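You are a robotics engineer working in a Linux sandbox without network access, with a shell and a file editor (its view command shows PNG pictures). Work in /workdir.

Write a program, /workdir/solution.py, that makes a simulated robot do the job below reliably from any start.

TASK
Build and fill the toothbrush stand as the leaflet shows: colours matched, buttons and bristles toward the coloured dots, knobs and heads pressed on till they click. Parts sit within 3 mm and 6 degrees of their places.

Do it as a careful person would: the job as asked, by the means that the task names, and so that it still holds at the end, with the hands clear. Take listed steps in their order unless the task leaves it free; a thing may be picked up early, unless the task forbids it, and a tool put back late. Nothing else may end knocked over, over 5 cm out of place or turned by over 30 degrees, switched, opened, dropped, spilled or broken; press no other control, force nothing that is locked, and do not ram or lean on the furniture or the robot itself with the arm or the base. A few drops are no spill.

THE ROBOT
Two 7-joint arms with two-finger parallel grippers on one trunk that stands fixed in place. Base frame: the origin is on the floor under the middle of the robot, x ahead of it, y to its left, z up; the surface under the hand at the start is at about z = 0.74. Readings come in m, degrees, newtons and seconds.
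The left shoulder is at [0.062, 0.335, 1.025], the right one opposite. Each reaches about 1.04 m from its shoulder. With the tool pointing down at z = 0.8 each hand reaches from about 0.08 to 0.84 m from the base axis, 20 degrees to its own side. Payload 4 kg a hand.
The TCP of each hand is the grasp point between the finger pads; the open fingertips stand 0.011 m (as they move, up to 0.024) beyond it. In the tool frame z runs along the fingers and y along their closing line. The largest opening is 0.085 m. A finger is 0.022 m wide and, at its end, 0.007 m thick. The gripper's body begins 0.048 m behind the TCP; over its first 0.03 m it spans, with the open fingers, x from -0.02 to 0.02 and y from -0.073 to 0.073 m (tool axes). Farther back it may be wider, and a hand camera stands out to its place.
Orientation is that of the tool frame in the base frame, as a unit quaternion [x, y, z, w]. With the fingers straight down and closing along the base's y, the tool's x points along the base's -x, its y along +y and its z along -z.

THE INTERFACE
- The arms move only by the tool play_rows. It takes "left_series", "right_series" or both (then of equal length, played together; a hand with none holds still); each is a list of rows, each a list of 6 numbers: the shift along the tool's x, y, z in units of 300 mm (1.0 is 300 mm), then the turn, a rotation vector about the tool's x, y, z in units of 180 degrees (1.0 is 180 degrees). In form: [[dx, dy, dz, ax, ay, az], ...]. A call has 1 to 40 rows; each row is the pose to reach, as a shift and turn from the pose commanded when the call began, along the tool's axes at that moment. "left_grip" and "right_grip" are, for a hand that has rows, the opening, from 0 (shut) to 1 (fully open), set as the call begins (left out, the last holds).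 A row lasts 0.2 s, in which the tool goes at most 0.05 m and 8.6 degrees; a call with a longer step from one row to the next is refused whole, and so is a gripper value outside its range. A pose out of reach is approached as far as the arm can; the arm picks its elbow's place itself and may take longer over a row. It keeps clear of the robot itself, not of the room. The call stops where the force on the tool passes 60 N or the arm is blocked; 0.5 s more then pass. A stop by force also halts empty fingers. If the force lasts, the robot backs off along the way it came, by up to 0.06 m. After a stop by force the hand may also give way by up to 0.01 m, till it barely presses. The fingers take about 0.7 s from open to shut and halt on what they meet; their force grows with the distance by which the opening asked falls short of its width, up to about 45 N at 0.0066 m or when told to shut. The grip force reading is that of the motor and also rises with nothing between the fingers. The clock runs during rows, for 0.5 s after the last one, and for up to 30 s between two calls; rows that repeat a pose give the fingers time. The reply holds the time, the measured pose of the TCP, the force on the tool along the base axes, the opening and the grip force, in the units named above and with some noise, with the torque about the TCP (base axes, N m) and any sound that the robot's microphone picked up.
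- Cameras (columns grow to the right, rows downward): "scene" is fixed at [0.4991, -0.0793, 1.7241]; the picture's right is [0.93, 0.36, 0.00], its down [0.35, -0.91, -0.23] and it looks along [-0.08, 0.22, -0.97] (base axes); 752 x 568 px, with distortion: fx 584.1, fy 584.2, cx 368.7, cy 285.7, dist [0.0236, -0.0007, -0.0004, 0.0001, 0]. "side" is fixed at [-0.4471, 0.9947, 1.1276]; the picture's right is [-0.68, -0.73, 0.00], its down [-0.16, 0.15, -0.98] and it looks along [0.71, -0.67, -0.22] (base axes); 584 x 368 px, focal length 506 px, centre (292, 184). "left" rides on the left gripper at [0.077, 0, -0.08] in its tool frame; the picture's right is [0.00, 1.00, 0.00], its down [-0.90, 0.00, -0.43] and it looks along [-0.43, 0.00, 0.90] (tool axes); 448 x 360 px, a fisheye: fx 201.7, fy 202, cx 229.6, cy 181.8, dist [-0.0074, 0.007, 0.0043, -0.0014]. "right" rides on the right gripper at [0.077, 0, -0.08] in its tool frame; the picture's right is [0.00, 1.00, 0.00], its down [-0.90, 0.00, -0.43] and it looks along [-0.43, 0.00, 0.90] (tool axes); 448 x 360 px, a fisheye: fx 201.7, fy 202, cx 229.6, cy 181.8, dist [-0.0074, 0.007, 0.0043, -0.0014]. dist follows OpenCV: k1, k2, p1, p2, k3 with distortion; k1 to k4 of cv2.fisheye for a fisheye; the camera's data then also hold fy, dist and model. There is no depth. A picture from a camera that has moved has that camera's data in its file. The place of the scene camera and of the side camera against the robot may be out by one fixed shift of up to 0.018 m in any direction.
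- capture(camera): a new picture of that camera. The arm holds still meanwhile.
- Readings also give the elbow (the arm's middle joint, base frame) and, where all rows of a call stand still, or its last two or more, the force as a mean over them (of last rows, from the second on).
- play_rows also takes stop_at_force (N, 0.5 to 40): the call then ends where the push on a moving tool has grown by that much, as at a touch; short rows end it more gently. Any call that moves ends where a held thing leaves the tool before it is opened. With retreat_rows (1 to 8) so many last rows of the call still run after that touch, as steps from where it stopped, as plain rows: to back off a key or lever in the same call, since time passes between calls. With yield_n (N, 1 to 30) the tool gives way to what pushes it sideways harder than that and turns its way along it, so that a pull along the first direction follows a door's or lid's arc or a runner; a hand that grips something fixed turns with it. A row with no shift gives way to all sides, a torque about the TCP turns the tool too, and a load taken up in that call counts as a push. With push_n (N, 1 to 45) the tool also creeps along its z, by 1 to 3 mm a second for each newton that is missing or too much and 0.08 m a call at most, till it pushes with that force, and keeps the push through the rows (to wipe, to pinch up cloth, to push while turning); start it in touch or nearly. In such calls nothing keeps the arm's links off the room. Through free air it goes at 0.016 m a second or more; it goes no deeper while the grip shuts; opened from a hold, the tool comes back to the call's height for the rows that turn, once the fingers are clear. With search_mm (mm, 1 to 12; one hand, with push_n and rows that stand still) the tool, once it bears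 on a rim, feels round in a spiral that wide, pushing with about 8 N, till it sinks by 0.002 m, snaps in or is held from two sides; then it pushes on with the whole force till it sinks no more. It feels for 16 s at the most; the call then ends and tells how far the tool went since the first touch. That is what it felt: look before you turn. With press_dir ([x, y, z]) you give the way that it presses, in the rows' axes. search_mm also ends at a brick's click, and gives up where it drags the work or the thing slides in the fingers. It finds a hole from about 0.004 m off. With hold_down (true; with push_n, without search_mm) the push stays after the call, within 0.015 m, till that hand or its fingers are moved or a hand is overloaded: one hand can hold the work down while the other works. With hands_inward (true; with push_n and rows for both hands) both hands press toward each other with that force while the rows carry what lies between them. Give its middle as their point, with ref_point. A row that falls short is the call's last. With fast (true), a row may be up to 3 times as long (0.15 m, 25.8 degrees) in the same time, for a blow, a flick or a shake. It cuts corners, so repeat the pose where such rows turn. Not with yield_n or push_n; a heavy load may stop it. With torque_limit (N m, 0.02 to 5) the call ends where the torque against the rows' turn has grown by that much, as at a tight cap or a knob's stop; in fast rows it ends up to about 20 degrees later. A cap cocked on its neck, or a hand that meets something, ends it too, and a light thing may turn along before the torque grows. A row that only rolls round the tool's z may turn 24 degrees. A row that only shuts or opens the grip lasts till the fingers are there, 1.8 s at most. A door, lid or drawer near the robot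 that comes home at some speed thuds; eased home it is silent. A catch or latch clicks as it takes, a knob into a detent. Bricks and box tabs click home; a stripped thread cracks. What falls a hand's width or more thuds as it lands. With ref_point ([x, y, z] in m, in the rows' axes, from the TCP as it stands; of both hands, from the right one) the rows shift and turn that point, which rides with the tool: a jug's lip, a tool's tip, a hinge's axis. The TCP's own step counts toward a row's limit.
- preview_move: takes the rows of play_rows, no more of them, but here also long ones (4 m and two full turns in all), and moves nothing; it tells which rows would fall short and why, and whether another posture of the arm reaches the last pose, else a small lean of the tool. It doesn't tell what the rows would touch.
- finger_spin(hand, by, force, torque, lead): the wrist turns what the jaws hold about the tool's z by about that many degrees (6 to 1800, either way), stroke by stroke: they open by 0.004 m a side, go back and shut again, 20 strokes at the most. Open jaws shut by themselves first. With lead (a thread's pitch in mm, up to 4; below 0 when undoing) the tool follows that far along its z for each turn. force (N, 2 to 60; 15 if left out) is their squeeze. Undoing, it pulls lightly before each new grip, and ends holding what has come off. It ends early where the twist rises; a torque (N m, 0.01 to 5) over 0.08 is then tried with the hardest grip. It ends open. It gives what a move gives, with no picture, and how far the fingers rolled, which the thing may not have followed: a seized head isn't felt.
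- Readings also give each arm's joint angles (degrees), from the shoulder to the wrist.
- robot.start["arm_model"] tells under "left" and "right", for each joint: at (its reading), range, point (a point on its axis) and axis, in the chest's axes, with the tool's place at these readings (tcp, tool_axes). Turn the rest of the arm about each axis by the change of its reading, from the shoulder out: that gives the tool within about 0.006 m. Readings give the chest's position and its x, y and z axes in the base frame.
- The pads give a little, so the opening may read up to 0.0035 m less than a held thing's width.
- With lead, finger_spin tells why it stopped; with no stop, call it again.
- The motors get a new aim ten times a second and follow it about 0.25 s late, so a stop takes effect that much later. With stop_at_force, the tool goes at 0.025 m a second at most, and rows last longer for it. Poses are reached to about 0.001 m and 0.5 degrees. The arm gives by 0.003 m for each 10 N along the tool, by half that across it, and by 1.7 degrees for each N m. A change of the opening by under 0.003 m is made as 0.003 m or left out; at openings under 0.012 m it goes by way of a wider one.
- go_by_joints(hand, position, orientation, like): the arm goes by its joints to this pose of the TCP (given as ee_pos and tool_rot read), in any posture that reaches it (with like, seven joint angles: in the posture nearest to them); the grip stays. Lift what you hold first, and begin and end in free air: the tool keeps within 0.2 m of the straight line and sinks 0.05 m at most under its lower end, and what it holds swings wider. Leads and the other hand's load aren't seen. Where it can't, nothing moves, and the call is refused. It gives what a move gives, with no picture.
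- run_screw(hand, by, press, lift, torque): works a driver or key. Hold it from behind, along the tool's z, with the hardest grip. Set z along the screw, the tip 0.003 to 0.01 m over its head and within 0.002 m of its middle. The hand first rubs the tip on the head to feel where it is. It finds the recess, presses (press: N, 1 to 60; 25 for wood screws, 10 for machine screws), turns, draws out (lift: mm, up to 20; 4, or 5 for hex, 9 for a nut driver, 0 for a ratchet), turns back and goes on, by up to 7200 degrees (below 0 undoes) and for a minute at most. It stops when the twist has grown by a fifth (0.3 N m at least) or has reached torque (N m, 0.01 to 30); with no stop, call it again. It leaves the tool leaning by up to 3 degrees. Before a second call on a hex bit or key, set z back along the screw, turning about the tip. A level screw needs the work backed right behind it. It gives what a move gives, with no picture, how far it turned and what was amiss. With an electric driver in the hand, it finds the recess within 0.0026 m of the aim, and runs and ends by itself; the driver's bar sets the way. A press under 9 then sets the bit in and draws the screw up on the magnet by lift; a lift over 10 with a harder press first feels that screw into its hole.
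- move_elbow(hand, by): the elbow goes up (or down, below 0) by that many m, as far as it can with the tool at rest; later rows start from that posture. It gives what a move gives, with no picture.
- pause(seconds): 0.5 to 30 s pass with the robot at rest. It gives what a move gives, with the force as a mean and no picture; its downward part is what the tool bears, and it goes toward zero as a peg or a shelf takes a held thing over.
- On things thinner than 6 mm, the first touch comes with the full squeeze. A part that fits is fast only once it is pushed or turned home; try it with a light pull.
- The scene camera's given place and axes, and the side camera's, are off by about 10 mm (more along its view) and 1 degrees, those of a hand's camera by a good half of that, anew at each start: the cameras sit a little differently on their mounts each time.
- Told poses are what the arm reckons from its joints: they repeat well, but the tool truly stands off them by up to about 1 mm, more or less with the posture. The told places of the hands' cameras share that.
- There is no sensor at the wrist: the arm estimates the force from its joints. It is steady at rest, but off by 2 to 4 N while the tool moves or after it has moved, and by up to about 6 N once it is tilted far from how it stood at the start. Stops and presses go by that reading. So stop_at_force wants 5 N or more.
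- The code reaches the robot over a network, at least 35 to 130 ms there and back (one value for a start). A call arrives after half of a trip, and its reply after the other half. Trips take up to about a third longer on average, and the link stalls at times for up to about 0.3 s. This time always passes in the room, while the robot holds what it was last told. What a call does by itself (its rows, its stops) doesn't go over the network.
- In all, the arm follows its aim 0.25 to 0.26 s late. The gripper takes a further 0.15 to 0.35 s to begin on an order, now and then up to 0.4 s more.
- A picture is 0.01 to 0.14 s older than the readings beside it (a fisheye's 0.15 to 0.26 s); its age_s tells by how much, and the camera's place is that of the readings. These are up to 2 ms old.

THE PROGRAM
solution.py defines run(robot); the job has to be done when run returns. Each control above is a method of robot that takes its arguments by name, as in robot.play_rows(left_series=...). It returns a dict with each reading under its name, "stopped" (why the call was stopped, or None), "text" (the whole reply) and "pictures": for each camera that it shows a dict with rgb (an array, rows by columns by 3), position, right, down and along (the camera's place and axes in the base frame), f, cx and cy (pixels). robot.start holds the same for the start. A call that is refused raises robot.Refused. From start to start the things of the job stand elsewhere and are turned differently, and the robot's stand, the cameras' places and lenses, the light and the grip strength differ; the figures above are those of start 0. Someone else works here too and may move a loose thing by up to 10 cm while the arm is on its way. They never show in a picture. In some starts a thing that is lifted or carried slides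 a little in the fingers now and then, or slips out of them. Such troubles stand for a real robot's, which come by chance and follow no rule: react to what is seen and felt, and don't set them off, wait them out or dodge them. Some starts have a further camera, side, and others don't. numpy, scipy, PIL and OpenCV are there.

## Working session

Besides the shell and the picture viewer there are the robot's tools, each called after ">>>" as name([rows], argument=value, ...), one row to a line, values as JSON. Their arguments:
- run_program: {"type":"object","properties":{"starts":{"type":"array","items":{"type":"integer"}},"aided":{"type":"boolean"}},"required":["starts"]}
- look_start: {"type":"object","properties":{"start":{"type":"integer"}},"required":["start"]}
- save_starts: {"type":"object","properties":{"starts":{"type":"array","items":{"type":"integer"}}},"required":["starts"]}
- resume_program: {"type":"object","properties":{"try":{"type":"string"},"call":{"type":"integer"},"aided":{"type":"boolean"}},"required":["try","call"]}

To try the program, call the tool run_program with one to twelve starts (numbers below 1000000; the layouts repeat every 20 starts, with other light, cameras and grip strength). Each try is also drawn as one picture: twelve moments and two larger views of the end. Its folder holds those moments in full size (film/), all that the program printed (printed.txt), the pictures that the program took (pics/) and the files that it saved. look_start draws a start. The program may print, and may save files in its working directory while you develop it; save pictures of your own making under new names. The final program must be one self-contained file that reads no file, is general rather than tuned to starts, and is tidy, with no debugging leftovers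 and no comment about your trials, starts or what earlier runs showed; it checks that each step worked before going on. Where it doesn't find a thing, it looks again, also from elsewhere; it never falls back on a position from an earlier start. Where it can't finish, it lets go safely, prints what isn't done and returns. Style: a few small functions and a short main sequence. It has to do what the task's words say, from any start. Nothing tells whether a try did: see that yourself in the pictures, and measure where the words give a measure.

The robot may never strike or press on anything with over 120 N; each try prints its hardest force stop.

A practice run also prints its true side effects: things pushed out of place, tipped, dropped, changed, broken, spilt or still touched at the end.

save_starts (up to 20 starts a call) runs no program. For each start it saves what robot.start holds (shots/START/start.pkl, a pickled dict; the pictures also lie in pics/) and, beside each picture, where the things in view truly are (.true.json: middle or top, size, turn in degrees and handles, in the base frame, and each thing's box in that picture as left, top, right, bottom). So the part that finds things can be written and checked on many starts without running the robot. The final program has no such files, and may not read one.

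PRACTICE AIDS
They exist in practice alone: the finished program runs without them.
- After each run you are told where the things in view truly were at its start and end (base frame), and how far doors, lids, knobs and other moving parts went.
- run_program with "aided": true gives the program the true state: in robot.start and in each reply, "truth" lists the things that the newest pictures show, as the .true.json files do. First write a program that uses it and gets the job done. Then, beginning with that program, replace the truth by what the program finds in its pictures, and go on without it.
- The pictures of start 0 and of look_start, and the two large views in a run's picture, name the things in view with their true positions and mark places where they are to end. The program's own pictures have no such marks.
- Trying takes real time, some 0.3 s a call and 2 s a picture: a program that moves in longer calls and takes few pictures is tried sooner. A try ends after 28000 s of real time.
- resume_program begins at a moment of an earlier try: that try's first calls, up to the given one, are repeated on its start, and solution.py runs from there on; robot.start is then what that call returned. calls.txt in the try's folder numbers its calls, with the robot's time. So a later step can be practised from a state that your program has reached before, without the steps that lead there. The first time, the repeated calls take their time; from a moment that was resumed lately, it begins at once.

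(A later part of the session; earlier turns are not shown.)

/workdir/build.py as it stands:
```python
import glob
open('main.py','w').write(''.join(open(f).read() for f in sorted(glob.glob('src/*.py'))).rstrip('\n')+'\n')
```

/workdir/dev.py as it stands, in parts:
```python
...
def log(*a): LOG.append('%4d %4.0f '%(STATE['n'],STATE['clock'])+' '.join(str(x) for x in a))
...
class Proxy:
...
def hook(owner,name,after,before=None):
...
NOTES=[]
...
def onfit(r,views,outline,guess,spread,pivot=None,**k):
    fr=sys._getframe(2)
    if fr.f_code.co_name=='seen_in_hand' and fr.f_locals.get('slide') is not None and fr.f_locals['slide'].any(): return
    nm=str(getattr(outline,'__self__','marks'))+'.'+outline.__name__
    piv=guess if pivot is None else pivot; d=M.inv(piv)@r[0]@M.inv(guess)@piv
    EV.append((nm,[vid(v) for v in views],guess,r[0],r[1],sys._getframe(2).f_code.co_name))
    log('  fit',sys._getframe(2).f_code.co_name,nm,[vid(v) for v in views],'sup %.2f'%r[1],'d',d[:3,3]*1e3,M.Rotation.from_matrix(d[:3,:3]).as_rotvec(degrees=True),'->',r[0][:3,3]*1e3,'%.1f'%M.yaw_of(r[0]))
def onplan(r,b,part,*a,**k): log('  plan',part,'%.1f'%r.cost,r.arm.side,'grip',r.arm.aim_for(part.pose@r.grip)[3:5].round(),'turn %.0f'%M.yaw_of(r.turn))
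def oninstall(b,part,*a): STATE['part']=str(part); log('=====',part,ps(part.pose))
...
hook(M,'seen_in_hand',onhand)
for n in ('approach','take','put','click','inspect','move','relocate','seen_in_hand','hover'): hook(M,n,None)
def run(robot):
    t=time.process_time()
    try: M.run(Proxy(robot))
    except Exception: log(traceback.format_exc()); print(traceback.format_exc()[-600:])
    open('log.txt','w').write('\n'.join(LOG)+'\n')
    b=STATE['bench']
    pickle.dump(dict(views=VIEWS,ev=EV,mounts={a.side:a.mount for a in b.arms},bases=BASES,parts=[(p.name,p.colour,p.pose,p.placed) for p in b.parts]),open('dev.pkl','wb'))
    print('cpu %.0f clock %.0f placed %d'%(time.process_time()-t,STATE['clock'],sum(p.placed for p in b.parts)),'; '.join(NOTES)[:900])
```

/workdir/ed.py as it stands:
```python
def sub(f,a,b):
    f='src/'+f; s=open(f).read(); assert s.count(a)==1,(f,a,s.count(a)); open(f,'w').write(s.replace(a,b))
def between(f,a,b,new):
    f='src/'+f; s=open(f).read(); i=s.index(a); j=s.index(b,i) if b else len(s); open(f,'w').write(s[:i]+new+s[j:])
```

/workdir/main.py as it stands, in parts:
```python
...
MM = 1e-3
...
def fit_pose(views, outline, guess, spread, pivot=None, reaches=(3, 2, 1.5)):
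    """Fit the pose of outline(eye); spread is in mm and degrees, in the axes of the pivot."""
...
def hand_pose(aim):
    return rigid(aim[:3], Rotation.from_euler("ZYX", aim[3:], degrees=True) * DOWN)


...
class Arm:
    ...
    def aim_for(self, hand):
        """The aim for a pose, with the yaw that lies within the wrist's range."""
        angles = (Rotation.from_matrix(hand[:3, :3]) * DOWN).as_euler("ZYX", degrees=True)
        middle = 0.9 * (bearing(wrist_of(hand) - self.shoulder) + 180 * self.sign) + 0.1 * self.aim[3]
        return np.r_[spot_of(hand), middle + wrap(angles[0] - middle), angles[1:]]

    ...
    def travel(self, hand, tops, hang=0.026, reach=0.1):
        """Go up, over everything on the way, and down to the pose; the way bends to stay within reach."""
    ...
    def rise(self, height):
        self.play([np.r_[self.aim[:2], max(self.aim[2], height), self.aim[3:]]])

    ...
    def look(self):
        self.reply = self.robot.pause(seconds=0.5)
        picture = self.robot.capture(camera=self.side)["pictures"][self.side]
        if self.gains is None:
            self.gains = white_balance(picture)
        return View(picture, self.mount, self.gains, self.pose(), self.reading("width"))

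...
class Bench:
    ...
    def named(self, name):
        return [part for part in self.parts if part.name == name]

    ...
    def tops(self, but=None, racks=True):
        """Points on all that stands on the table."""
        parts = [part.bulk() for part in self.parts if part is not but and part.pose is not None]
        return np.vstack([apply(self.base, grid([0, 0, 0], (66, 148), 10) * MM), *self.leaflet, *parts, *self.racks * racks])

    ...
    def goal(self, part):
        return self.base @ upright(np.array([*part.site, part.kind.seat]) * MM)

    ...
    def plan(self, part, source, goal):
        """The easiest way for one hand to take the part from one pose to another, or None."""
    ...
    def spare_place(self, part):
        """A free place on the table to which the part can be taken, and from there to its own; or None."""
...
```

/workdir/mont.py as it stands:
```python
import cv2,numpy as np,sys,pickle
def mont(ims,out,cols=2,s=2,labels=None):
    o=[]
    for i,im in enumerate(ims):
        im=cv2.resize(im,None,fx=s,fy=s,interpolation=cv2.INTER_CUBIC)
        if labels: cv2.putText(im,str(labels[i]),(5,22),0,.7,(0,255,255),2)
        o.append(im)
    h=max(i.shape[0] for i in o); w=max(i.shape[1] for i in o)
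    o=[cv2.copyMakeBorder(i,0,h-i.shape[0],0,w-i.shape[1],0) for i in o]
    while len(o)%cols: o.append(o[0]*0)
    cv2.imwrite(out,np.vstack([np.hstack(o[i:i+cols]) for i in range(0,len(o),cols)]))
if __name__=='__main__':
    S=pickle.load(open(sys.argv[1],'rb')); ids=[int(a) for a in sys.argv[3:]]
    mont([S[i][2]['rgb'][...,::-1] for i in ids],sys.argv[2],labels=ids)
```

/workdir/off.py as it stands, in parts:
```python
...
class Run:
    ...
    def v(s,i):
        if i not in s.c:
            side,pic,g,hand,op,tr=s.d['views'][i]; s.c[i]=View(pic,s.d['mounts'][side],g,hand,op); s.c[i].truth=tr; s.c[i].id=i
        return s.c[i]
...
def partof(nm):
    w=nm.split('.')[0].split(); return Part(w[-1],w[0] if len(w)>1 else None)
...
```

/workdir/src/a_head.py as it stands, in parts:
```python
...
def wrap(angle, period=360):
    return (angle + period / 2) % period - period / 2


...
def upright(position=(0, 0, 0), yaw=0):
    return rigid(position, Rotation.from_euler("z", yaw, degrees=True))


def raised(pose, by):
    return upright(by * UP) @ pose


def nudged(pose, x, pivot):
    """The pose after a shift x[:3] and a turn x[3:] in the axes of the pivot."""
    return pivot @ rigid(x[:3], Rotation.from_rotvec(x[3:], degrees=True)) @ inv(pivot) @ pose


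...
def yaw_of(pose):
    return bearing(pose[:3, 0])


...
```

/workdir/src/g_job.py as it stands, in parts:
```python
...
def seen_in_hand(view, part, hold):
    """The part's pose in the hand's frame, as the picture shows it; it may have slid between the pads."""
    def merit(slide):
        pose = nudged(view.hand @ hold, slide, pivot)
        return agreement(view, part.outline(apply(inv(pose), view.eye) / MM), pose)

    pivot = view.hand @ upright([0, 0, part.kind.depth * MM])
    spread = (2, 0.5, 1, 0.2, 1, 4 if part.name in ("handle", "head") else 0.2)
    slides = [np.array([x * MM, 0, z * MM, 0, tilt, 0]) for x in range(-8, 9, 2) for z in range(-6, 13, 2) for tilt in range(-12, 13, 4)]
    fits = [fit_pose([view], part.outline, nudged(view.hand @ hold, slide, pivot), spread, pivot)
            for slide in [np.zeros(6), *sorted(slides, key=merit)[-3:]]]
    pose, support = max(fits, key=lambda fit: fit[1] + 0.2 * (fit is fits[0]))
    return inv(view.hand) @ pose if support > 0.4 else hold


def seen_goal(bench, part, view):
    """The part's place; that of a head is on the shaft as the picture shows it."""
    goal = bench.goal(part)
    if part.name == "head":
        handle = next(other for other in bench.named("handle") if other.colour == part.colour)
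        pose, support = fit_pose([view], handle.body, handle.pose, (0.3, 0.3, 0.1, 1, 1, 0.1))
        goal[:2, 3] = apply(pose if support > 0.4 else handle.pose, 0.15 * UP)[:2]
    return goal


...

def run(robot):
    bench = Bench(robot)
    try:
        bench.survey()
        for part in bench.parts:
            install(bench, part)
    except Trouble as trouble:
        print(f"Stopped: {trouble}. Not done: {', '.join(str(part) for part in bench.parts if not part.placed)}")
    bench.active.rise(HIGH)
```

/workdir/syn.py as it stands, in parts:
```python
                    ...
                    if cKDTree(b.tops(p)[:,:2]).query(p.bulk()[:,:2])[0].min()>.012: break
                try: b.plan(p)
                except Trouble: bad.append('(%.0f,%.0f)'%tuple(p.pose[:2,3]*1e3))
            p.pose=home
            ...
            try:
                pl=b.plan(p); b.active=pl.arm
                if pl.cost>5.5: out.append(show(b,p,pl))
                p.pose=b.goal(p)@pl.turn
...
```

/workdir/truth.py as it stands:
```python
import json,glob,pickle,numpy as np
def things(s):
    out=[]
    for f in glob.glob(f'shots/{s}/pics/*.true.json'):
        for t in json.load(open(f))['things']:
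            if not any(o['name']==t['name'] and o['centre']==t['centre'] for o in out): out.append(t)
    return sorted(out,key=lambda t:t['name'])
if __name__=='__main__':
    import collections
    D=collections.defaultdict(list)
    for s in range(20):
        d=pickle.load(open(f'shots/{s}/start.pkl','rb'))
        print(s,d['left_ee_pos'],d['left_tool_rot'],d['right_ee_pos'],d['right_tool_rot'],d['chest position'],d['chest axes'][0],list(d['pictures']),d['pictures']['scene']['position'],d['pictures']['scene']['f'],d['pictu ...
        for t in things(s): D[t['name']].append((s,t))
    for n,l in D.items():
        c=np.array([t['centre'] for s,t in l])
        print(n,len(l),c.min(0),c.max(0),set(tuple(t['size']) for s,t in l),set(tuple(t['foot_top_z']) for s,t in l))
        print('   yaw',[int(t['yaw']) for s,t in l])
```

```bash
cd /workdir && cat > t28.py <<'E'
from off import *
import sys,collections
D=collections.defaultdict(list)
def dev(view,part,hold,r):
    d=r@inv(hold); piv=upright([0,0,part.kind.depth*1e-3]); d=inv(piv)@d@piv; return np.r_[d[:3,3]*1e3,Rotation.from_matrix(d[:3,:3]).as_rotvec(degrees=True)]
for name in sys.argv[1:]:
    r=Run(name)
    for e in r.ev:
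        if e[5]=='inhand':
            p=partof(e[0]); v=r.v(e[1][0]); hold=inv(v.hand)@e[2]; piv=v.hand@upright([0,0,p.kind.depth*MM]); o=[]
            for sp in ((.3,.3,.3,.1,.2,4 if p.name=='handle' else .1),(2,.5,1,.2,1,4 if p.name=='handle' else .2)):
                f,s=fit_pose([v],p.outline,e[2],sp,piv); o.append(np.r_[dev(v,p,hold,inv(v.hand)@f),s])
            D[p.name].append(o)
for k,a in D.items():
    a=np.array(a); print(k,len(a))
    for j in (0,1): print('   mean',a[:,j].mean(0),'sd',a[:,j].std(0),'min sup %.2f'%a[:,j,-1].min())
    print('   gain',np.sort(a[:,1,-1]-a[:,0,-1])[-4:])
E
python t28.py 020_start{1,4,5,6,7,8}
```

```text
cup 24
   mean [ 0.24  0.09  0.25 -0.    0.04 -0.    0.88] sd [0.43 0.48 0.31 0.01 0.09 0.   0.05] min sup 0.79
   mean [ 0.28  0.1   0.15 -0.    0.08  0.    0.87] sd [0.66 0.53 0.72 0.03 0.6  0.01 0.06] min sup 0.70
   gain [0.02 0.02 0.04 0.05]
post 12
   mean [ 0.18  0.11  0.19 -0.    0.11 -0.    0.8 ] sd [0.31 0.59 0.35 0.07 0.11 0.01 0.09] min sup 0.58
   mean [ 0.11  0.08  0.41 -0.05  0.53  0.01  0.86] sd [0.59 0.68 0.44 0.26 0.34 0.04 0.05] min sup 0.76
   gain [0.09 0.1  0.15 0.36]
rail 6
   mean [ 0.23 -0.12  0.44 -0.    0.09 -0.04  0.81] sd [0.35 0.33 0.3  0.01 0.2  0.1  0.04] min sup 0.76
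   mean [ 0.24 -0.12  0.47 -0.03  0.15 -0.08  0.8 ] sd [0.38 0.39 0.49 0.03 0.27 0.17 0.04] min sup 0.76
   gain [-0.01 -0.    0.    0.01]
knob 12
   mean [ 0.28  0.12  0.31 -0.   -0.    0.    0.71] sd [0.31 0.44 0.19 0.01 0.02 0.   0.13] min sup 0.52
   mean [ 0.3   0.07  0.56 -0.   -0.15  0.    0.76] sd [0.8  0.58 0.76 0.02 0.13 0.   0.11] min sup 0.62
   gain [0.08 0.08 0.1  0.1 ]
handle 20
   mean [ 0.14  0.04  0.2  -0.02  0.06 -0.04  0.88] sd [0.24 0.53 0.38 0.12 0.06 1.19 0.05] min sup 0.71
   mean [ 0.22  0.09  0.43 -0.03  0.72 -0.05  0.9 ] sd [0.43 0.56 0.68 0.28 0.3  1.33 0.04] min sup 0.81
   gain [0.05 0.09 0.1  0.17]
head 23
   mean [ 0.11  0.13 -0.09 -0.01  0.21 -0.    0.84] sd [0.24 0.4  0.17 0.06 0.13 0.   0.08] min sup 0.65
   mean [-0.63  0.12  0.09 -0.04  1.15 -0.    0.94] sd [0.78 0.41 0.49 0.15 0.66 0.01 0.05] min sup 0.83
   gain [0.19 0.19 0.26 0.26]
beaker 4
   mean [-0.56 -0.02  0.08  0.01 -0.14 -0.    0.91] sd [0.43 0.41 0.3  0.04 0.14 0.01 0.04] min sup 0.84
   mean [-0.84 -0.01  0.37  0.04 -0.28 -0.01  0.94] sd [0.72 0.43 0.56 0.09 0.11 0.02 0.02] min sup 0.91
   gain [-0.    0.    0.02  0.13]
timer 4
   mean [-0.23  0.08  0.09 -0.02 -0.54  0.    0.9 ] sd [0.39 0.17 0.26 0.02 0.08 0.   0.02] min sup 0.88
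   mean [ 0.19  0.02 -0.25 -0.08 -1.03  0.02  0.92] sd [0.37 0.13 0.29 0.08 0.15 0.02 0.01] min sup 0.89
   gain [0.   0.01 0.02 0.04]
tube 3
   mean [-0.26 -0.24 -0.7   0.05  0.29 -0.01  0.81] sd [0.29 0.23 0.58 0.04 0.16 0.01 0.15] min sup 0.60
   mean [-1.3  -0.28 -0.8   0.1   1.05 -0.04  0.91] sd [0.17 0.22 0.24 0.08 0.2  0.03 0.04] min sup 0.87
   gain [-0.    0.02  0.27]
```

```bash
cd /workdir && python - <<'E'
from ed import *
between('g_job.py','''    pivot = view.hand @ upright([0, 0, part.kind.depth * MM])
    spread''','def seen_goal(','''    pivot = view.hand @ upright([0, 0, part.kind.depth * MM])
    spread = np.array([2, 0.5, 1, 0.2, 1, 4 if part.name == "handle" else 0.2])
    slides = [np.array([x * MM, 0, z * MM, 0, tilt, 0]) for x in range(-8, 9, 2) for z in range(-6, 13, 2) for tilt in range(-12, 13, 4)]
    # Each fit has a start, a share of the spread and a doubt that its support has to outweigh.
    starts = [(np.zeros(6), 0.25, 0), (np.zeros(6), 1, 0.02)] + [(slide, 1, 0.2) for slide in sorted(slides, key=merit)[-3:]]
    fits = [(*fit_pose([view], part.outline, nudged(view.hand @ hold, slide, pivot), share * spread, pivot), doubt)
            for slide, share, doubt in starts]
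    pose, support, _ = max(fits, key=lambda fit: fit[1] - fit[2])
    return inv(view.hand) @ pose if support > 0.4 else hold


''')
s=open('dev.py').read()
s=s.replace('''def onplan(r,b,part,*a,**k): log('  plan',part,'%.1f'%r.cost,r.arm.side,'grip',r.arm.aim_for(part.pose@r.grip)[3:5].round(),'turn %.0f'%M.yaw_of(r.turn))''',
'''def onplan(r,b,part,source,goal):
    if r is None: log('  plan',part,None)
    else: log('  plan',part,'%.1f'%r.cost,r.arm.side,'grip',r.arm.aim_for(source@r.grip)[3:5].round(),'turn %.0f'%M.yaw_of(r.turn))''')
s=s.replace("    if fr.f_code.co_name=='seen_in_hand' and fr.f_locals.get('slide') is not None and fr.f_locals['slide'].any(): return","    if 'doubt' in fr.f_locals and fr.f_locals['doubt']>.1: return")
s=s.replace("'relocate','seen_in_hand','hover')","'relocate','seen_in_hand','hover','make_way','set_down')")
s=s.replace('''    try: M.run(Proxy(robot))
''','''    try: M.run(Proxy(robot)); audit(STATE['bench'])
''')
s=s.replace('def run(robot):','''def audit(b):
    if not all(p.placed for p in b.parts): return
    arm=b.active; out=[]
    for p in sorted(b.named('head'),key=lambda p:-arm.sign*p.pose[1,3]):
        x,y,z=p.pose[:3,3]; arm.travel(M.hand_pose([x+.077,y,z+.125,0,0,0]),b.tops()); v=arm.look()
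        f,s=M.fit_pose([v],p.outline,p.pose,(.5,.5,.1,1,1,6),M.raised(p.pose,-.14)); out.append('%s%.0f/%.0f'%(p.colour[0],M.wrap(M.yaw_of(p.pose)-M.yaw_of(b.base)),M.wrap(M.yaw_of(f)-M.yaw_of(b.base))))
    arm.rise(M.HIGH+.05); NOTES.append('heads '+' '.join(out))
hook(M,'set_down',lambda r,b,part,*a:NOTES.append('%s@%d:setdown'%(part,STATE['n'])))
def run(robot):''')
open('dev.py','w').write(s)
s=open('syn.py').read()
s=s.replace('''                try: b.plan(p)
                except Trouble: bad.append('(%.0f,%.0f)'%tuple(p.pose[:2,3]*1e3))''','''                if not b.plan(p,p.pose,b.goal(p)): bad.append('(%.0f,%.0f)'%tuple(p.pose[:2,3]*1e3)+('ok' if b.spare_place(p) is not None else ''))''')
s=s.replace('''pl=b.plan(p); b.active=pl.arm
''','''pl=b.plan(p,p.pose,b.goal(p))
                if pl is None: out.append(str(b.spare_place(p) is not None)); raise Trouble
                b.active=pl.arm
''').replace('pl.cost>5.5','pl.cost>9')
open('syn.py','w').write(s)
E
python build.py; python syn.py 4 $(seq 0 9) > o1 & python syn.py 4 $(seq 10 19) > o2; wait; cat o1 o2; cat solution.py
```

```text
0 base [418.01 149.49] tube moved NOPLAN (527,81)ok
1 base [468.01 -50.51] 
2 base [418.01  49.49] 
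3 base [418.01  49.49] 
4 base [418.01  -0.51] 
5 base [418.01 -50.51] 
6 base [418.01  -0.51] tube moved NOPLAN (191,-399)ok
7 base [518.01  99.49] ghea 10.6r-160>-180/16
8 base [418.01  -0.51] 
9 base [468.01  -0.51] 
10 base [468.01  -0.51] rail moved NOPLAN (363,106)
11 base [468.01  -0.51] tube moved NOPLAN (257,-259)ok
12 base [468.01  -0.51] 
13 base [418.01  49.49] False, blue cup NOPLAN, False, purple head NOPLAN
14 base [468.01  -0.51] tube moved NOPLAN (728,-219)
15 base [518.01 -50.51] gcup 10.4l300>285/-32, tube moved NOPLAN (789,-362)ok, True, tube NOPLAN
16 base [418.01  -0.51] 
17 base [518.01 -50.51] timer moved NOPLAN (627,-52)ok
18 base [418.01 149.49] kkno 9.1l-15>-15/8
19 base [418.01 149.49] 
import sys; sys.path.insert(0,'/workdir')
from dev import run
```

>>> run_program(starts=[13,15,10,11,12,14], aided=true)

```text
start 13: the program ran to its end; ended at 893 s after 603 calls; force stops 0; side effects: none; picture: runs/021_start13/film.png
truly, at the start (base frame, m): square post middle [0.405, -0.159, 0.796], turned -90.0 degrees; square post middle [0.405, -0.221, 0.796], turned -90.0 degrees; brush rail middle [0.243, 0.007, 0.745], turned -85.0 degrees; blue drip cup middle [0.653, 0.237, 0.751], turned -101.0 degrees; blue toothbrush handle middle [0.5, 0.313, 0.824], turned -78.0 degrees; green drip cup middle [0.38, 0.318, 0.751], turned 120.0 degrees; green toothbrush handle middle [0.5, 0.429, 0.824], turned -115.0 degrees; red drip cup middle [0.374, 0.417, 0.751], turned -133.0 degrees; red toothbrush handle middle [0.5, 0.255, 0.824], turned -60.0 degrees; purple drip cup middle [0.247, 0.426, 0.751], turned -45.0 degrees; purple toothbrush handle middle [0.5, 0.371, 0.824], turned -98.0 degrees; rinsing beaker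 middle [0.56, 0.533, 0.776], turned 51.0 degrees; mint toothpaste middle [0.463, -0.343, 0.795], turned -3.0 degrees; sand timer middle [0.485, -0.397, 0.78], turned -173.0 degrees; post knob middle [0.57, -0.274, 0.75], turned -125.0 degrees; post knob middle [0.539, 0.088, 0.75], turned 10.0 degrees
truly, at the end (base frame, m): square post middle [0.454, 0.177, 0.8], turned -91.0 degrees; square post middle [0.451, -0.079, 0.8], turned -90.0 degrees; brush rail middle [0.452, 0.05, 0.835], turned -91.0 degrees; blue drip cup middle [0.454, 0.128, 0.759], turned -116.0 degrees; blue toothbrush handle middle [0.454, 0.129, 0.831], turned -90.0 degrees; green drip cup middle [0.453, 0.076, 0.759], turned 114.0 degrees; green toothbrush handle middle [0.453, 0.077, 0.831], turned -91.0 degrees; red drip cup middle [0.451, 0.024, 0.759], turned -133.0 degrees; red toothbrush handle middle [0.452, 0.024, 0.831], turned -91.0 degrees; purple drip cup middle [0.451, -0.029, 0.759], turned -1.0 degrees; purple toothbrush handle middle [0.452, -0.029, 0.831], turned -92.0 degrees; rinsing beaker middle [0.56, 0.533, 0.776], turned 51.0 degrees; mint toothpaste middle [0.519, -0.391, 0.751], turned -172.0 degrees; sand timer middle [0.485, -0.397, 0.78], turned -173.0 degrees; post knob middle [0.451, -0.079, 0.851], turned -127.0 degrees; post knob middle [0.454, 0.177, 0.851], turned 10.0 degrees
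purple head: something is in the fingers' way
purple head: it is not between the fingers
purple head: it is not between the fingers
purple head: the fingers missed it
Stopped: the purple head does not get to its place. Not done: purple head, beaker, timer, tube
cpu 36 clock 892 placed 16 post@222:10pecks; purple head@460:no hand can take it to its place; tube@475:setdown; purple head@501:something is in the fingers' way; purple head@538:it is not between the fingers; purple head@564:it is not between the fingers; purple head@601:the fingers missed it; purple head@602:the purple head does not get to its place

start 15: the program ran to its end; ended at 56 s after 35 calls; force stops 0; side effects: none; picture: runs/021_start15/film.png
truly, at the start (base frame, m): square post middle [0.505, -0.259, 0.796], turned -90.0 degrees; square post middle [0.505, -0.321, 0.796], turned -90.0 degrees; brush rail middle [0.365, -0.103, 0.745], turned -87.0 degrees; blue drip cup middle [0.485, 0.407, 0.751], turned -115.0 degrees; blue toothbrush handle middle [0.6, 0.213, 0.824], turned -78.0 degrees; green drip cup middle [0.732, 0.202, 0.751], turned 134.0 degrees; green toothbrush handle middle [0.6, 0.329, 0.824], turned -115.0 degrees; red drip cup middle [0.511, 0.215, 0.751], turned -122.0 degrees; red toothbrush handle middle [0.6, 0.155, 0.824], turned -60.0 degrees; purple drip cup middle [0.461, 0.327, 0.751], turned -26.0 degrees; purple toothbrush handle middle [0.6, 0.271, 0.824], turned -98.0 degrees; rinsing beaker middle [0.366, 0.147, 0.776], turned -108.0 degrees; mint toothpaste middle [0.72, -0.43, 0.795], turned 124.0 degrees; sand timer middle [0.518, -0.393, 0.78], turned 61.0 degrees; post knob middle [0.459, -0.402, 0.75], turned 93.0 degrees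; post knob middle [0.444, -0.245, 0.75], turned 173.0 degrees
truly, at the end (base frame, m): square post middle [0.505, -0.259, 0.796], turned -90.0 degrees; square post middle [0.505, -0.321, 0.796], turned -90.0 degrees; brush rail middle [0.365, -0.103, 0.745], turned -87.0 degrees; blue drip cup middle [0.485, 0.407, 0.751], turned -115.0 degrees; blue toothbrush handle middle [0.6, 0.213, 0.824], turned -78.0 degrees; green drip cup middle [0.732, 0.202, 0.751], turned 134.0 degrees; green toothbrush handle middle [0.6, 0.329, 0.824], turned -112.0 degrees; red drip cup middle [0.511, 0.215, 0.751], turned -122.0 degrees; red toothbrush handle middle [0.6, 0.155, 0.824], turned -60.0 degrees; purple drip cup middle [0.461, 0.327, 0.751], turned -26.0 degrees; purple toothbrush handle middle [0.6, 0.272, 0.824], turned -95.0 degrees; rinsing beaker middle [0.366, 0.147, 0.776], turned -108.0 degrees; mint toothpaste middle [0.72, -0.43, 0.795], turned 124.0 degrees; sand timer middle [0.518, -0.393, 0.78], turned 61.0 degrees; post knob middle [0.459, -0.402, 0.75], turned 93.0 degrees; post knob middle [0.444, -0.245, 0.75], turned 173.0 degrees
Stopped: the base does not match its pictures. Not done: red cup, green cup, blue cup, purple cup, post, post, rail, knob, knob, red handle, green handle, blue handle, purple handle, red head, green head, blue head, purple head, beaker, timer, tube
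cpu 1 clock 56 placed 0 None@34:the base does not match its pictures

start 10: the program ran to its end; ended at 934 s after 586 calls; force stops 0; side effects: none; picture: runs/021_start10/film.png
truly, at the start (base frame, m): square post middle [0.455, -0.209, 0.796], turned -90.0 degrees; square post middle [0.455, -0.271, 0.796], turned -90.0 degrees; brush rail middle [0.314, 0.093, 0.745], turned -92.0 degrees; blue drip cup middle [0.646, 0.345, 0.751], turned 151.0 degrees; blue toothbrush handle middle [0.55, 0.263, 0.824], turned -78.0 degrees; green drip cup middle [0.387, 0.206, 0.751], turned 157.0 degrees; green toothbrush handle middle [0.55, 0.379, 0.824], turned -115.0 degrees; red drip cup middle [0.62, 0.002, 0.751], turned 103.0 degrees; red toothbrush handle middle [0.55, 0.205, 0.824], turned -60.0 degrees; purple drip cup middle [0.582, -0.129, 0.751], turned 101.0 degrees; purple toothbrush handle middle [0.55, 0.321, 0.824], turned -98.0 degrees; rinsing beaker middle [0.303, 0.383, 0.776], turned -4.0 degrees; mint toothpaste middle [0.636, -0.233, 0.795], turned -39.0 degrees; sand timer middle [0.491, -0.466, 0.78], turned 11.0 degrees; post knob middle [0.366, -0.392, 0.75], turned -13.0 degrees; post knob middle [0.378, -0.309, 0.75], turned -11.0 degrees
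truly, at the end (base frame, m): square post middle [0.504, 0.128, 0.8], turned 180.0 degrees; square post middle [0.503, -0.128, 0.8], turned 180.0 degrees; brush rail middle [0.504, 0.001, 0.835], turned -90.0 degrees; blue drip cup middle [0.504, 0.078, 0.759], turned -164.0 degrees; blue toothbrush handle middle [0.503, 0.078, 0.831], turned -92.0 degrees; green drip cup middle [0.504, 0.026, 0.759], turned 112.0 degrees; green toothbrush handle middle [0.505, 0.026, 0.831], turned -90.0 degrees; red drip cup middle [0.504, -0.026, 0.759], turned 104.0 degrees; red toothbrush handle middle [0.503, -0.026, 0.831], turned -90.0 degrees; purple drip cup middle [0.504, -0.077, 0.759], turned 146.0 degrees; purple toothbrush handle middle [0.504, -0.077, 0.831], turned -90.0 degrees; rinsing beaker middle [0.437, 0.085, 0.784], turned 118.0 degrees; mint toothpaste middle [0.436, 0.0, 0.803], turned -86.0 degrees; sand timer middle [0.437, -0.079, 0.788], turned 11.0 degrees; post knob middle [0.503, -0.128, 0.851], turned -13.0 degrees; post knob middle [0.504, 0.128, 0.851], turned -11.0 degrees
cpu 32 clock 934 placed 20 post@194:5pecks; heads p1/2 r1/2 g0/10 b3/3

start 11: the program ran to its end; ended at 901 s after 584 calls; force stops 0; side effects: none; picture: runs/021_start11/film.png
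truly, at the start (base frame, m): square post middle [0.455, -0.209, 0.796], turned -90.0 degrees; square post middle [0.455, -0.271, 0.796], turned -90.0 degrees; brush rail middle [0.344, -0.028, 0.745], turned -93.0 degrees; blue drip cup middle [0.325, 0.228, 0.751], turned 21.0 degrees; blue toothbrush handle middle [0.55, 0.263, 0.824], turned -78.0 degrees; green drip cup middle [0.46, 0.222, 0.751], turned 109.0 degrees; green toothbrush handle middle [0.55, 0.379, 0.824], turned -115.0 degrees; red drip cup middle [0.468, 0.369, 0.751], turned -88.0 degrees; red toothbrush handle middle [0.55, 0.205, 0.824], turned -60.0 degrees; purple drip cup middle [0.363, 0.373, 0.751], turned 89.0 degrees; purple toothbrush handle middle [0.55, 0.321, 0.824], turned -98.0 degrees; rinsing beaker middle [0.656, 0.324, 0.776], turned 149.0 degrees; mint toothpaste middle [0.345, -0.242, 0.795], turned -82.0 degrees; sand timer middle [0.639, -0.449, 0.78], turned 82.0 degrees; post knob middle [0.33, -0.348, 0.75], turned 7.0 degrees; post knob middle [0.62, -0.273, 0.75], turned 50.0 degrees
truly, at the end (base frame, m): square post middle [0.504, 0.128, 0.8], turned 180.0 degrees; square post middle [0.504, -0.128, 0.8], turned -90.0 degrees; brush rail middle [0.504, 0.0, 0.835], turned -90.0 degrees; blue drip cup middle [0.504, 0.078, 0.759], turned 21.0 degrees; blue toothbrush handle middle [0.504, 0.078, 0.831], turned -90.0 degrees; green drip cup middle [0.503, 0.026, 0.759], turned 139.0 degrees; green toothbrush handle middle [0.504, 0.025, 0.831], turned -90.0 degrees; red drip cup middle [0.504, -0.026, 0.759], turned -89.0 degrees; red toothbrush handle middle [0.503, -0.025, 0.831], turned -91.0 degrees; purple drip cup middle [0.504, -0.079, 0.759],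 turned 89.0 degrees; purple toothbrush handle middle [0.504, -0.078, 0.831], turned -90.0 degrees; rinsing beaker middle [0.358, 0.28, 0.776], turned 148.0 degrees; mint toothpaste middle [0.345, -0.242, 0.795], turned -82.0 degrees; sand timer middle [0.639, -0.449, 0.78], turned 82.0 degrees; post knob middle [0.504, -0.128, 0.851], turned 7.0 degrees; post knob middle [0.504, 0.128, 0.851], turned 50.0 degrees
blue head: it is not seen in its place
Stopped: the blue head does not get to its place. Not done: blue head, purple head, beaker, timer, tube
cpu 31 clock 901 placed 15 post@187:slid; post@229:12pecks; blue head@469:slid; blue head@494:it is not seen in its place; blue head@531:no hand can take it to its place; beaker@547:setdown; blue head@547:no hand can take it to its place; beaker@559:setdown; blue head@559:no hand can take it to its place; beaker@571:setdown; blue head@571:no hand can take it to its place; beaker@583:setdown; blue head@583:the blue head does not get to its place

start 12: the program ran to its end; ended at 849 s after 572 calls; force stops 0; side effects: none; picture: runs/021_start12/film.png
truly, at the start (base frame, m): square post middle [0.455, -0.209, 0.796], turned -90.0 degrees; square post middle [0.455, -0.271, 0.796], turned -90.0 degrees; brush rail middle [0.284, -0.04, 0.745], turned 95.0 degrees; blue drip cup middle [0.632, 0.13, 0.751], turned -101.0 degrees; blue toothbrush handle middle [0.55, 0.263, 0.824], turned -78.0 degrees; green drip cup middle [0.77, 0.36, 0.751], turned -162.0 degrees; green toothbrush handle middle [0.55, 0.379, 0.824], turned -115.0 degrees; red drip cup middle [0.344, 0.217, 0.751], turned 16.0 degrees; red toothbrush handle middle [0.55, 0.205, 0.824], turned -60.0 degrees; purple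 drip cup middle [0.604, 0.046, 0.751], turned 26.0 degrees; purple toothbrush handle middle [0.55, 0.321, 0.824], turned -98.0 degrees; rinsing beaker middle [0.467, 0.338, 0.776], turned 48.0 degrees; mint toothpaste middle [0.609, -0.209, 0.795], turned 93.0 degrees; sand timer middle [0.376, -0.184, 0.78], turned -2.0 degrees; post knob middle [0.415, -0.412, 0.75], turned 26.0 degrees; post knob middle [0.351, -0.258, 0.75], turned -16.0 degrees
truly, at the end (base frame, m): square post middle [0.504, 0.128, 0.8], turned -90.0 degrees; square post middle [0.504, -0.128, 0.8], turned 180.0 degrees; brush rail middle [0.504, 0.0, 0.835], turned 90.0 degrees; blue drip cup middle [0.504, 0.079, 0.759], turned -101.0 degrees; blue toothbrush handle middle [0.505, 0.079, 0.831], turned -90.0 degrees; green drip cup middle [0.504, 0.026, 0.759], turned 124.0 degrees; green toothbrush handle middle [0.505, 0.026, 0.831], turned -89.0 degrees; red drip cup middle [0.504, -0.026, 0.759], turned 16.0 degrees; red toothbrush handle middle [0.504, -0.026, 0.831], turned -89.0 degrees; purple drip cup middle [0.504, -0.077, 0.759], turned 23.0 degrees; purple toothbrush handle middle [0.505, -0.077, 0.831], turned -90.0 degrees; rinsing beaker middle [0.437, 0.085, 0.784], turned 77.0 degrees; mint toothpaste middle [0.437, 0.0, 0.803], turned -90.0 degrees; sand timer middle [0.437, -0.079, 0.788], turned -2.0 degrees; post knob middle [0.504, -0.128, 0.851], turned 26.0 degrees; post knob middle [0.504, 0.128, 0.851], turned -15.0 degrees
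cpu 32 clock 849 placed 20 post@191:4pecks; heads p1/-1 r-5/1 g1/2 b0/2

start 14: the program ran to its end; ended at 950 s after 651 calls; force stops 0; side effects: none; picture: runs/021_start14/film.png
truly, at the start (base frame, m): square post middle [0.455, -0.209, 0.796], turned -90.0 degrees; square post middle [0.455, -0.271, 0.796], turned -90.0 degrees; brush rail middle [0.292, 0.039, 0.745], turned 99.0 degrees; blue drip cup middle [0.393, 0.245, 0.751], turned 25.0 degrees; blue toothbrush handle middle [0.55, 0.263, 0.824], turned -78.0 degrees; green drip cup middle [0.734, 0.311, 0.751], turned 99.0 degrees; green toothbrush handle middle [0.55, 0.379, 0.824], turned -115.0 degrees; red drip cup middle [0.287, 0.304, 0.751], turned 24.0 degrees; red toothbrush handle middle [0.55, 0.205, 0.824], turned -60.0 degrees; purple drip cup middle [0.584, 0.075, 0.751], turned -116.0 degrees; purple toothbrush handle middle [0.55, 0.321, 0.824], turned -98.0 degrees; rinsing beaker middle [0.419, 0.387, 0.776], turned 99.0 degrees; mint toothpaste middle [0.639, -0.217, 0.795], turned -169.0 degrees; sand timer middle [0.286, -0.32, 0.78], turned -162.0 degrees; post knob middle [0.661, -0.351, 0.75], turned -104.0 degrees; post knob middle [0.473, -0.451, 0.75], turned -60.0 degrees
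truly, at the end (base frame, m): square post middle [0.503, 0.128, 0.8], turned -180.0 degrees; square post middle [0.504, -0.128, 0.8], turned -180.0 degrees; brush rail middle [0.504, 0.0, 0.835], turned 90.0 degrees; blue drip cup middle [0.503, 0.078, 0.759], turned 23.0 degrees; blue toothbrush handle middle [0.504, 0.079, 0.831], turned -90.0 degrees; green drip cup middle [0.503, 0.026, 0.759], turned 97.0 degrees; green toothbrush handle middle [0.503, 0.027, 0.831], turned -90.0 degrees; red drip cup middle [0.503, -0.026, 0.759], turned 25.0 degrees; red toothbrush handle middle [0.504, -0.026, 0.831], turned -89.0 degrees; purple drip cup middle [0.503, -0.079, 0.759], turned -71.0 degrees; purple toothbrush handle middle [0.504, -0.079, 0.831], turned -90.0 degrees; rinsing beaker middle [0.436, 0.084, 0.784], turned 114.0 degrees; mint toothpaste middle [0.436, -0.001, 0.803], turned -91.0 degrees; sand timer middle [0.436, -0.08, 0.788], turned 3.0 degrees; post knob middle [0.503, 0.128, 0.851], turned -105.0 degrees; post knob middle [0.504, -0.128, 0.851], turned -59.0 degrees
cpu 32 clock 950 placed 20 post@195:7pecks; post@244:16pecks; post@279:16pecks; post@294:6pecks; heads p-2/2 r-1/0 g2/-1 b1/7
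```

```bash
cd /workdir && ./lg 021_start14 160 300 | grep -v "play {'stop_at_force': 7}\|gap\|plan\|grip'" | head -60; ./lg 021_start14 214 232 all | head -30
```

```text
 160 219 view 38 left
 160 219 fit seen_in_hand purple cup.outline [38] sup 0.82 d [-0.6 -0.1 0.2] [-0. 0.3 -0. ] -> [502.7 -77.7 786.7] 45.3
 160 219 fit seen_in_hand purple cup.outline [38] sup 0.85 d [-1. -0.2 0.7] [-0. 0.7 -0. ] -> [502.6 -77.9 786.2] 45.3
 160 219 inhand [-1. -0.2 0.7] [-0. 0.7 -0. ]
 160 219 fit follow_base marks.<lambda> [38] sup 0.89 d [ 0.4 -0.3 -0.1] [ 0. -0. -0.1] -> [467.5 0.5 759. ] 0.0
 166 227 view 39 left
 166 227 fit follow_base marks.<lambda> [39] sup 0.96 d [-0.1 0.2 -0. ] [ 0. 0. -0.] -> [467.4 0.7 759. ] 0.0
 166 227 fit inspect purple cup.outline [39] sup 0.98 d [ 0.3 0.1 -0. ] [-0. -0. -0.] -> [503.7 -77.2 749. ] 45.0
 166 227 ===== post [ 453.8 -209.4 745.4][90.4 0. -0. ]
 168 241 l go_b [ 379.4 399.9 1100.2] F [0.8 0.4 0.5] w56.3 g0 q347 [ 1. 95. 122.] 
 172 248 view 40 right
 176 254 view 41 right
 176 254 fit take post.outline [41] sup 0.79 d [-0.7 -0.2 -0. ] [ 0. 0. -0.3] -> [ 453.9 -209.6 745. ] 91.2
 181 263 view 42 right
 181 263 fit seen_in_hand post.outline [42] sup 0.85 d [-0.2 -0.3 -0.4] [-0.1 0.3 0. ] -> [503.7 128.9 787.1] 0.0
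 181 263 fit seen_in_hand post.outline [42] sup 0.90 d [ 0.2 -0.3 -0.7] [-0.3 0.3 0. ] -> [504.1 128.6 787.4] 0.0
 181 263 inhand [ 0.2 -0.3 -0.7] [-0.3 0.3 0. ]
 181 263 fit follow_base marks.<lambda> [42] sup 0.92 d [-2.2 -2.2 0.2] [-0. 0. -0.] -> [465.2 -1.5 759.2] -0.0
 199 285 view 43 right
 199 285 fit follow_base marks.<lambda> [43] sup 0.98 d [-0.5 0.1 0.1] [-0. 0. 0.1] -> [464.7 -1.5 759.3] 0.1
 199 285 fit inspect post.outline [43] sup 0.88 d [-0. 0.9 0. ] [-0. 0. -0.6] -> [501.2 127.4 749.2] -0.6
 199 285 ===== post [ 453.8 -270.8 745.4][88. 0. 0.]
 203 291 view 44 right
 207 298 view 45 right
 207 298 fit take post.outline [45] sup 0.77 d [0.1 0.1 0. ] [-0. 0. -1.4] -> [ 453.7 -271. 745.4] 92.3
 212 306 view 46 right
 212 306 fit seen_in_hand post.outline [46] sup 0.78 d [-0.8 -0.3 -0.3] [-0.1 0.1 0. ] -> [ 499.4 -129. 787.8] -0.1
 212 306 fit seen_in_hand post.outline [46] sup 0.88 d [-0.4 -0.4 0.1] [-0.4 2. 0.1] -> [ 502.1 -129.2 787.5] -0.2
 212 306 inhand [-0.4 -0.4 0.1] [-0.4 2. 0.1]
 212 306 fit follow_base marks.<lambda> [46] sup 0.95 d [ 0.4 1.3 -0. ] [ 0. 0. -0.] -> [465.1 -0.2 759.3] 0.0
 247 346 view 47 right
 247 346 fit seen_in_hand post.outline [47] sup 0.77 d [-0.3 -0.1 -0.2] [ 0. -0.1 -0. ] -> [ 500.8 -128. 787.4] 0.0
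 247 346 fit seen_in_hand post.outline [47] sup 0.76 d [ 0.6 -0.2 -0.3] [ 0. 1.1 -0. ] -> [ 503. -127.8 787.5] 0.0
 247 346 inhand [-0.3 -0.1 -0.2] [ 0. -0.1 -0. ]
 247 346 fit follow_base marks.<lambda> [47] sup 0.96 d [-0.1 0.3 0. ] [0. 0. 0.] -> [465. 0.1 759.3] 0.0
 282 386 view 48 right
 282 386 fit seen_in_hand post.outline [48] sup 0.79 d [ 0.1 0. -0.1] [ 0. -0.1 -0. ] -> [ 500.8 -127.7 787.4] 0.0
 282 386 fit seen_in_hand post.outline [48] sup 0.90 d [-0.2 -0.1 -0.4] [ 0.3 -1.6 -0. ] -> [ 498.8 -127.4 787.7] 0.1
 282 386 inhand [-0.2 -0.1 -0.4] [ 0.3 -1.6 -0. ]
 282 386 fit follow_base marks.<lambda> [48] sup 0.94 d [ 0.1 -0. 0. ] [0. 0. 0.] -> [465.1 0.1 759.4] 0.1
 298 405 view 49 right
 298 405 fit follow_base marks.<lambda> [49] sup 0.95 d [ 0. -0.5 -0. ] [ 0. 0. -0.1] -> [465.1 -0.4 759.3] -0.0
 298 405 fit inspect post.outline [49] sup 0.90 d [ 1.2 -0.6 0. ] [ 0. -0. 1.] -> [ 502.5 -128.5 749.3] 1.1
 298 405 ===== rail [292.1 40. 741.2][ 8.8 -0. 0. ]
 214 309 r play {'stop_at_force': 7} [ 502.2 -128. 837.7] F [0.8 1.2 0.7] w22.0 g41 q347 [ 3. 93. -20.] ['stopped in row 6 (right hand): TOUCH']
 214 309 gap 15.6
 215 310 r play [ 501.8 -128.8 842. ] F [1.2 1. 0.1] w22.0 g41 q347 [ 3. 93. -19.] 
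 216 311 r play {'stop_at_force': 7} [ 502.1 -128.7 837.8] F [0.3 0.8 1.1] w22.0 g41 q347 [ 3. 93. -19.] ['stopped in row 5 (right hand): TOUCH']
 216 311 gap 15.7
 217 312 r play [ 501.3 -128.8 841.8] F [1.1 1.2 0.1] w22.0 g41 q347 [ 3. 93. -20.] 
 218 313 r play {'stop_at_force': 7} [ 501.7 -128.8 837.7] F [0.9 0.5 1. ] w22.0 g41 q347 [ 3. 93. -19.] ['stopped in row 5 (right hand): TOUCH']
 218 313 gap 15.6
 219 314 r play [ 501.7 -130. 841.9] F [-0.3 0.1 0.1] w22.0 g41 q347 [ 4. 93. -19.] 
 220 315 r play {'stop_at_force': 7} [ 501.7 -129.6 838. ] F [0.1 0. 2. ] w22.0 g41 q347 [ 4. 93. -19.] ['stopped in row 5 (right hand): TOUCH']
 220 315 gap 15.9
 221 317 r play [ 503.1 -130.4 841.3] F [0.7 0.6 0.8] w22.0 g41 q347 [ 3. 93. -19.] 
 222 318 r play {'stop_at_force': 7} [ 503.1 -130.2 837.8] F [0.6 1.3 2.2] w22.0 g41 q347 [ 3. 93. -19.] ['stopped in row 5 (right hand): TOUCH']
 222 318 gap 15.7
 223 319 r play [ 502.8 -127.9 841.1] F [0.8 1.7 0.7] w22.0 g40 q347 [ 3. 93. -19.] 
 224 321 r play {'stop_at_force': 7} [ 503.4 -127.7 837.7] F [0.6 1.2 0.9] w22.0 g41 q347 [ 3. 93. -19.] ['stopped in row 5 (right hand): TOUCH']
 224 321 gap 15.6
 225 322 r play [ 501.9 -127.8 841.9] F [1.4 1.2 1. ] w22.0 g41 q347 [ 3. 93. -20.] 
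 226 323 r play {'stop_at_force': 7} [ 501.8 -127.7 838. ] F [1.6 0.9 1.2] w22.0 g41 q347 [ 3. 93. -20.] ['stopped in row 5 (right hand): TOUCH']
 226 323 gap 15.9
 227 324 r play [ 501.3 -128.5 841.6] F [0.7 1.8 0.2] w22.0 g41 q347 [ 3. 93. -19.] 
 228 325 r play {'stop_at_force': 7} [ 502. -128.2 837.7] F [0.9 0.7 2.3] w22.0 g41 q347 [ 3. 93. -19.] ['stopped in row 4 (right hand): TOUCH']
 228 325 gap 15.6
 229 326 r play [ 499.4 -129.1 842.2] F [1.3 1. 0.4] w22.0 g41 q347 [ 3. 94. -19.] 
 230 328 r play {'stop_at_force': 7} [ 499.8 -128.8 837.8] F [0.5 1.6 1.3] w22.0 g41 q347 [ 3. 94. -19.] ['stopped in row 5 (right hand): TOUCH']
 230 328 gap 15.7
 231 328 r play [ 501.6 -130.4 841.8] F [0.3 1.9 0.1] w22.0 g42 q347 [ 3. 93. -20.] 
 232 330 r play {'stop_at_force': 7} [ 501.9 -130.5 837.8] F [0.1 1.8 0.8] w22.0 g41 q347 [ 3. 93. -20.] ['stopped in row 5 (right hand): TOUCH']
 232 330 gap 15.7
```

```bash
cd /workdir && ./lg 021_start15 0 40 all | cut -c1-150; python off.py 021_start15 0r 1r 2r 3r 4r 5r 6r 7r
```

```text
 1 1 l play [ 453.6 75.4 1060.1] F [ 0.3 0.4 -0.9] w85.3 g0 q347 [-20. 76. 140.] 
 2 4 l go_b [ 380. 400. 1100.2] F [ 0. 0.3 -0.5] w85.3 g0 q347 [ 2. 94. 123.] 
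 3 5 r play [ 567.5 -387.9 1059.8] F [1.6 0.5 1.6] w85.3 g0 q347 [ 52. 68. -154.] 
 4 19 r go_b [ 380.3 -399.7 1099.9] F [0.7 0.4 0.8] w85.3 g0 q347 [ 6. 95. 123.] 
 5 20 l play [ 380. 399.9 1100.2] F [1. 0.2 0. ] w85.3 g0 q347 [ 2. 94. 123.] 
 6 23 l play [ 449.9 51.5 1080.1] F [ 0.3 0.1 -1.1] w85.3 g0 q347 [-25. 75. 134.] 
 8 24 view 0 left
 9 27 l play [ 400.5 219.3 1080.1] F [ 0.8 1.5 -1.3] w85.3 g0 q347 [-20. 97. 156.] 
 11 28 view 1 left
 12 29 l play [ 400.7 219.3 1080.1] F [ 0.8 1.7 -1.1] w85.3 g0 q347 [-20. 97. 156.] 
 13 30 l play {'left_grip': 1.0} [ 400.7 219.4 1080.1] F [ 0.8 1.8 -1.1] w85.3 g0 q347 [-20. 97. 156.] 
 14 31 l play [603. 231.8 958.7] F [-0.4 0.7 -1.4] w85.3 g0 q347 [-16. 76. 151.] 
 16 32 view 2 left
 17 34 l play [642.9 172.8 876.3] F [-0.3 0.4 -0.5] w85.3 g0 q347 [-15. 78. 147.] 
 19 36 view 3 left
 20 38 l play [632.9 291.2 874.3] F [-0.7 0.8 -0.6] w85.3 g0 q347 [-14. 72. 152.] 
 22 39 view 4 left
 23 42 l play [641.4 321.8 877.6] F [ 5.5 2.4 -2. ] w85.3 g0 q347 [ 1. 74. 109.] ['stops so far: 1', 'stopped in row 8 (left hand): the arm was blocke
 24 42 pause ['stops so far: 1']
 25 42 view 5 left
 26 45 l play [580.2 259.2 874.7] F [-0.1 0.4 -0.6] w85.3 g0 q347 [14. 84. 49.] ['stops so far: 1']
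 27 46 pause ['stops so far: 1']
 28 46 view 6 left
 29 50 l play [609.7 233.7 874.4] F [-2.8 3.7 -1.6] w85.3 g0 q347 [ -6. 104. 125.] ['stops so far: 1']
 30 51 pause ['stops so far: 1']
 31 51 view 7 left
 32 53 l play [ 592.5 231.1 1059.5] F [ 1. -0.5 -0.2] w85.3 g0 q347 [-20. 72. 150.] ['stops so far: 1']
 33 54 pause ['stops so far: 1']
 34 54 view 8 left
 34 54 TROUBLE in calibrate the base does not match its pictures
 35 56 l play [ 592.1 231.7 1060.1] F [ 1.5 -0.8 -2. ] w85.3 g0 q347 [-20. 72. 150.] ['stops so far: 1']
```

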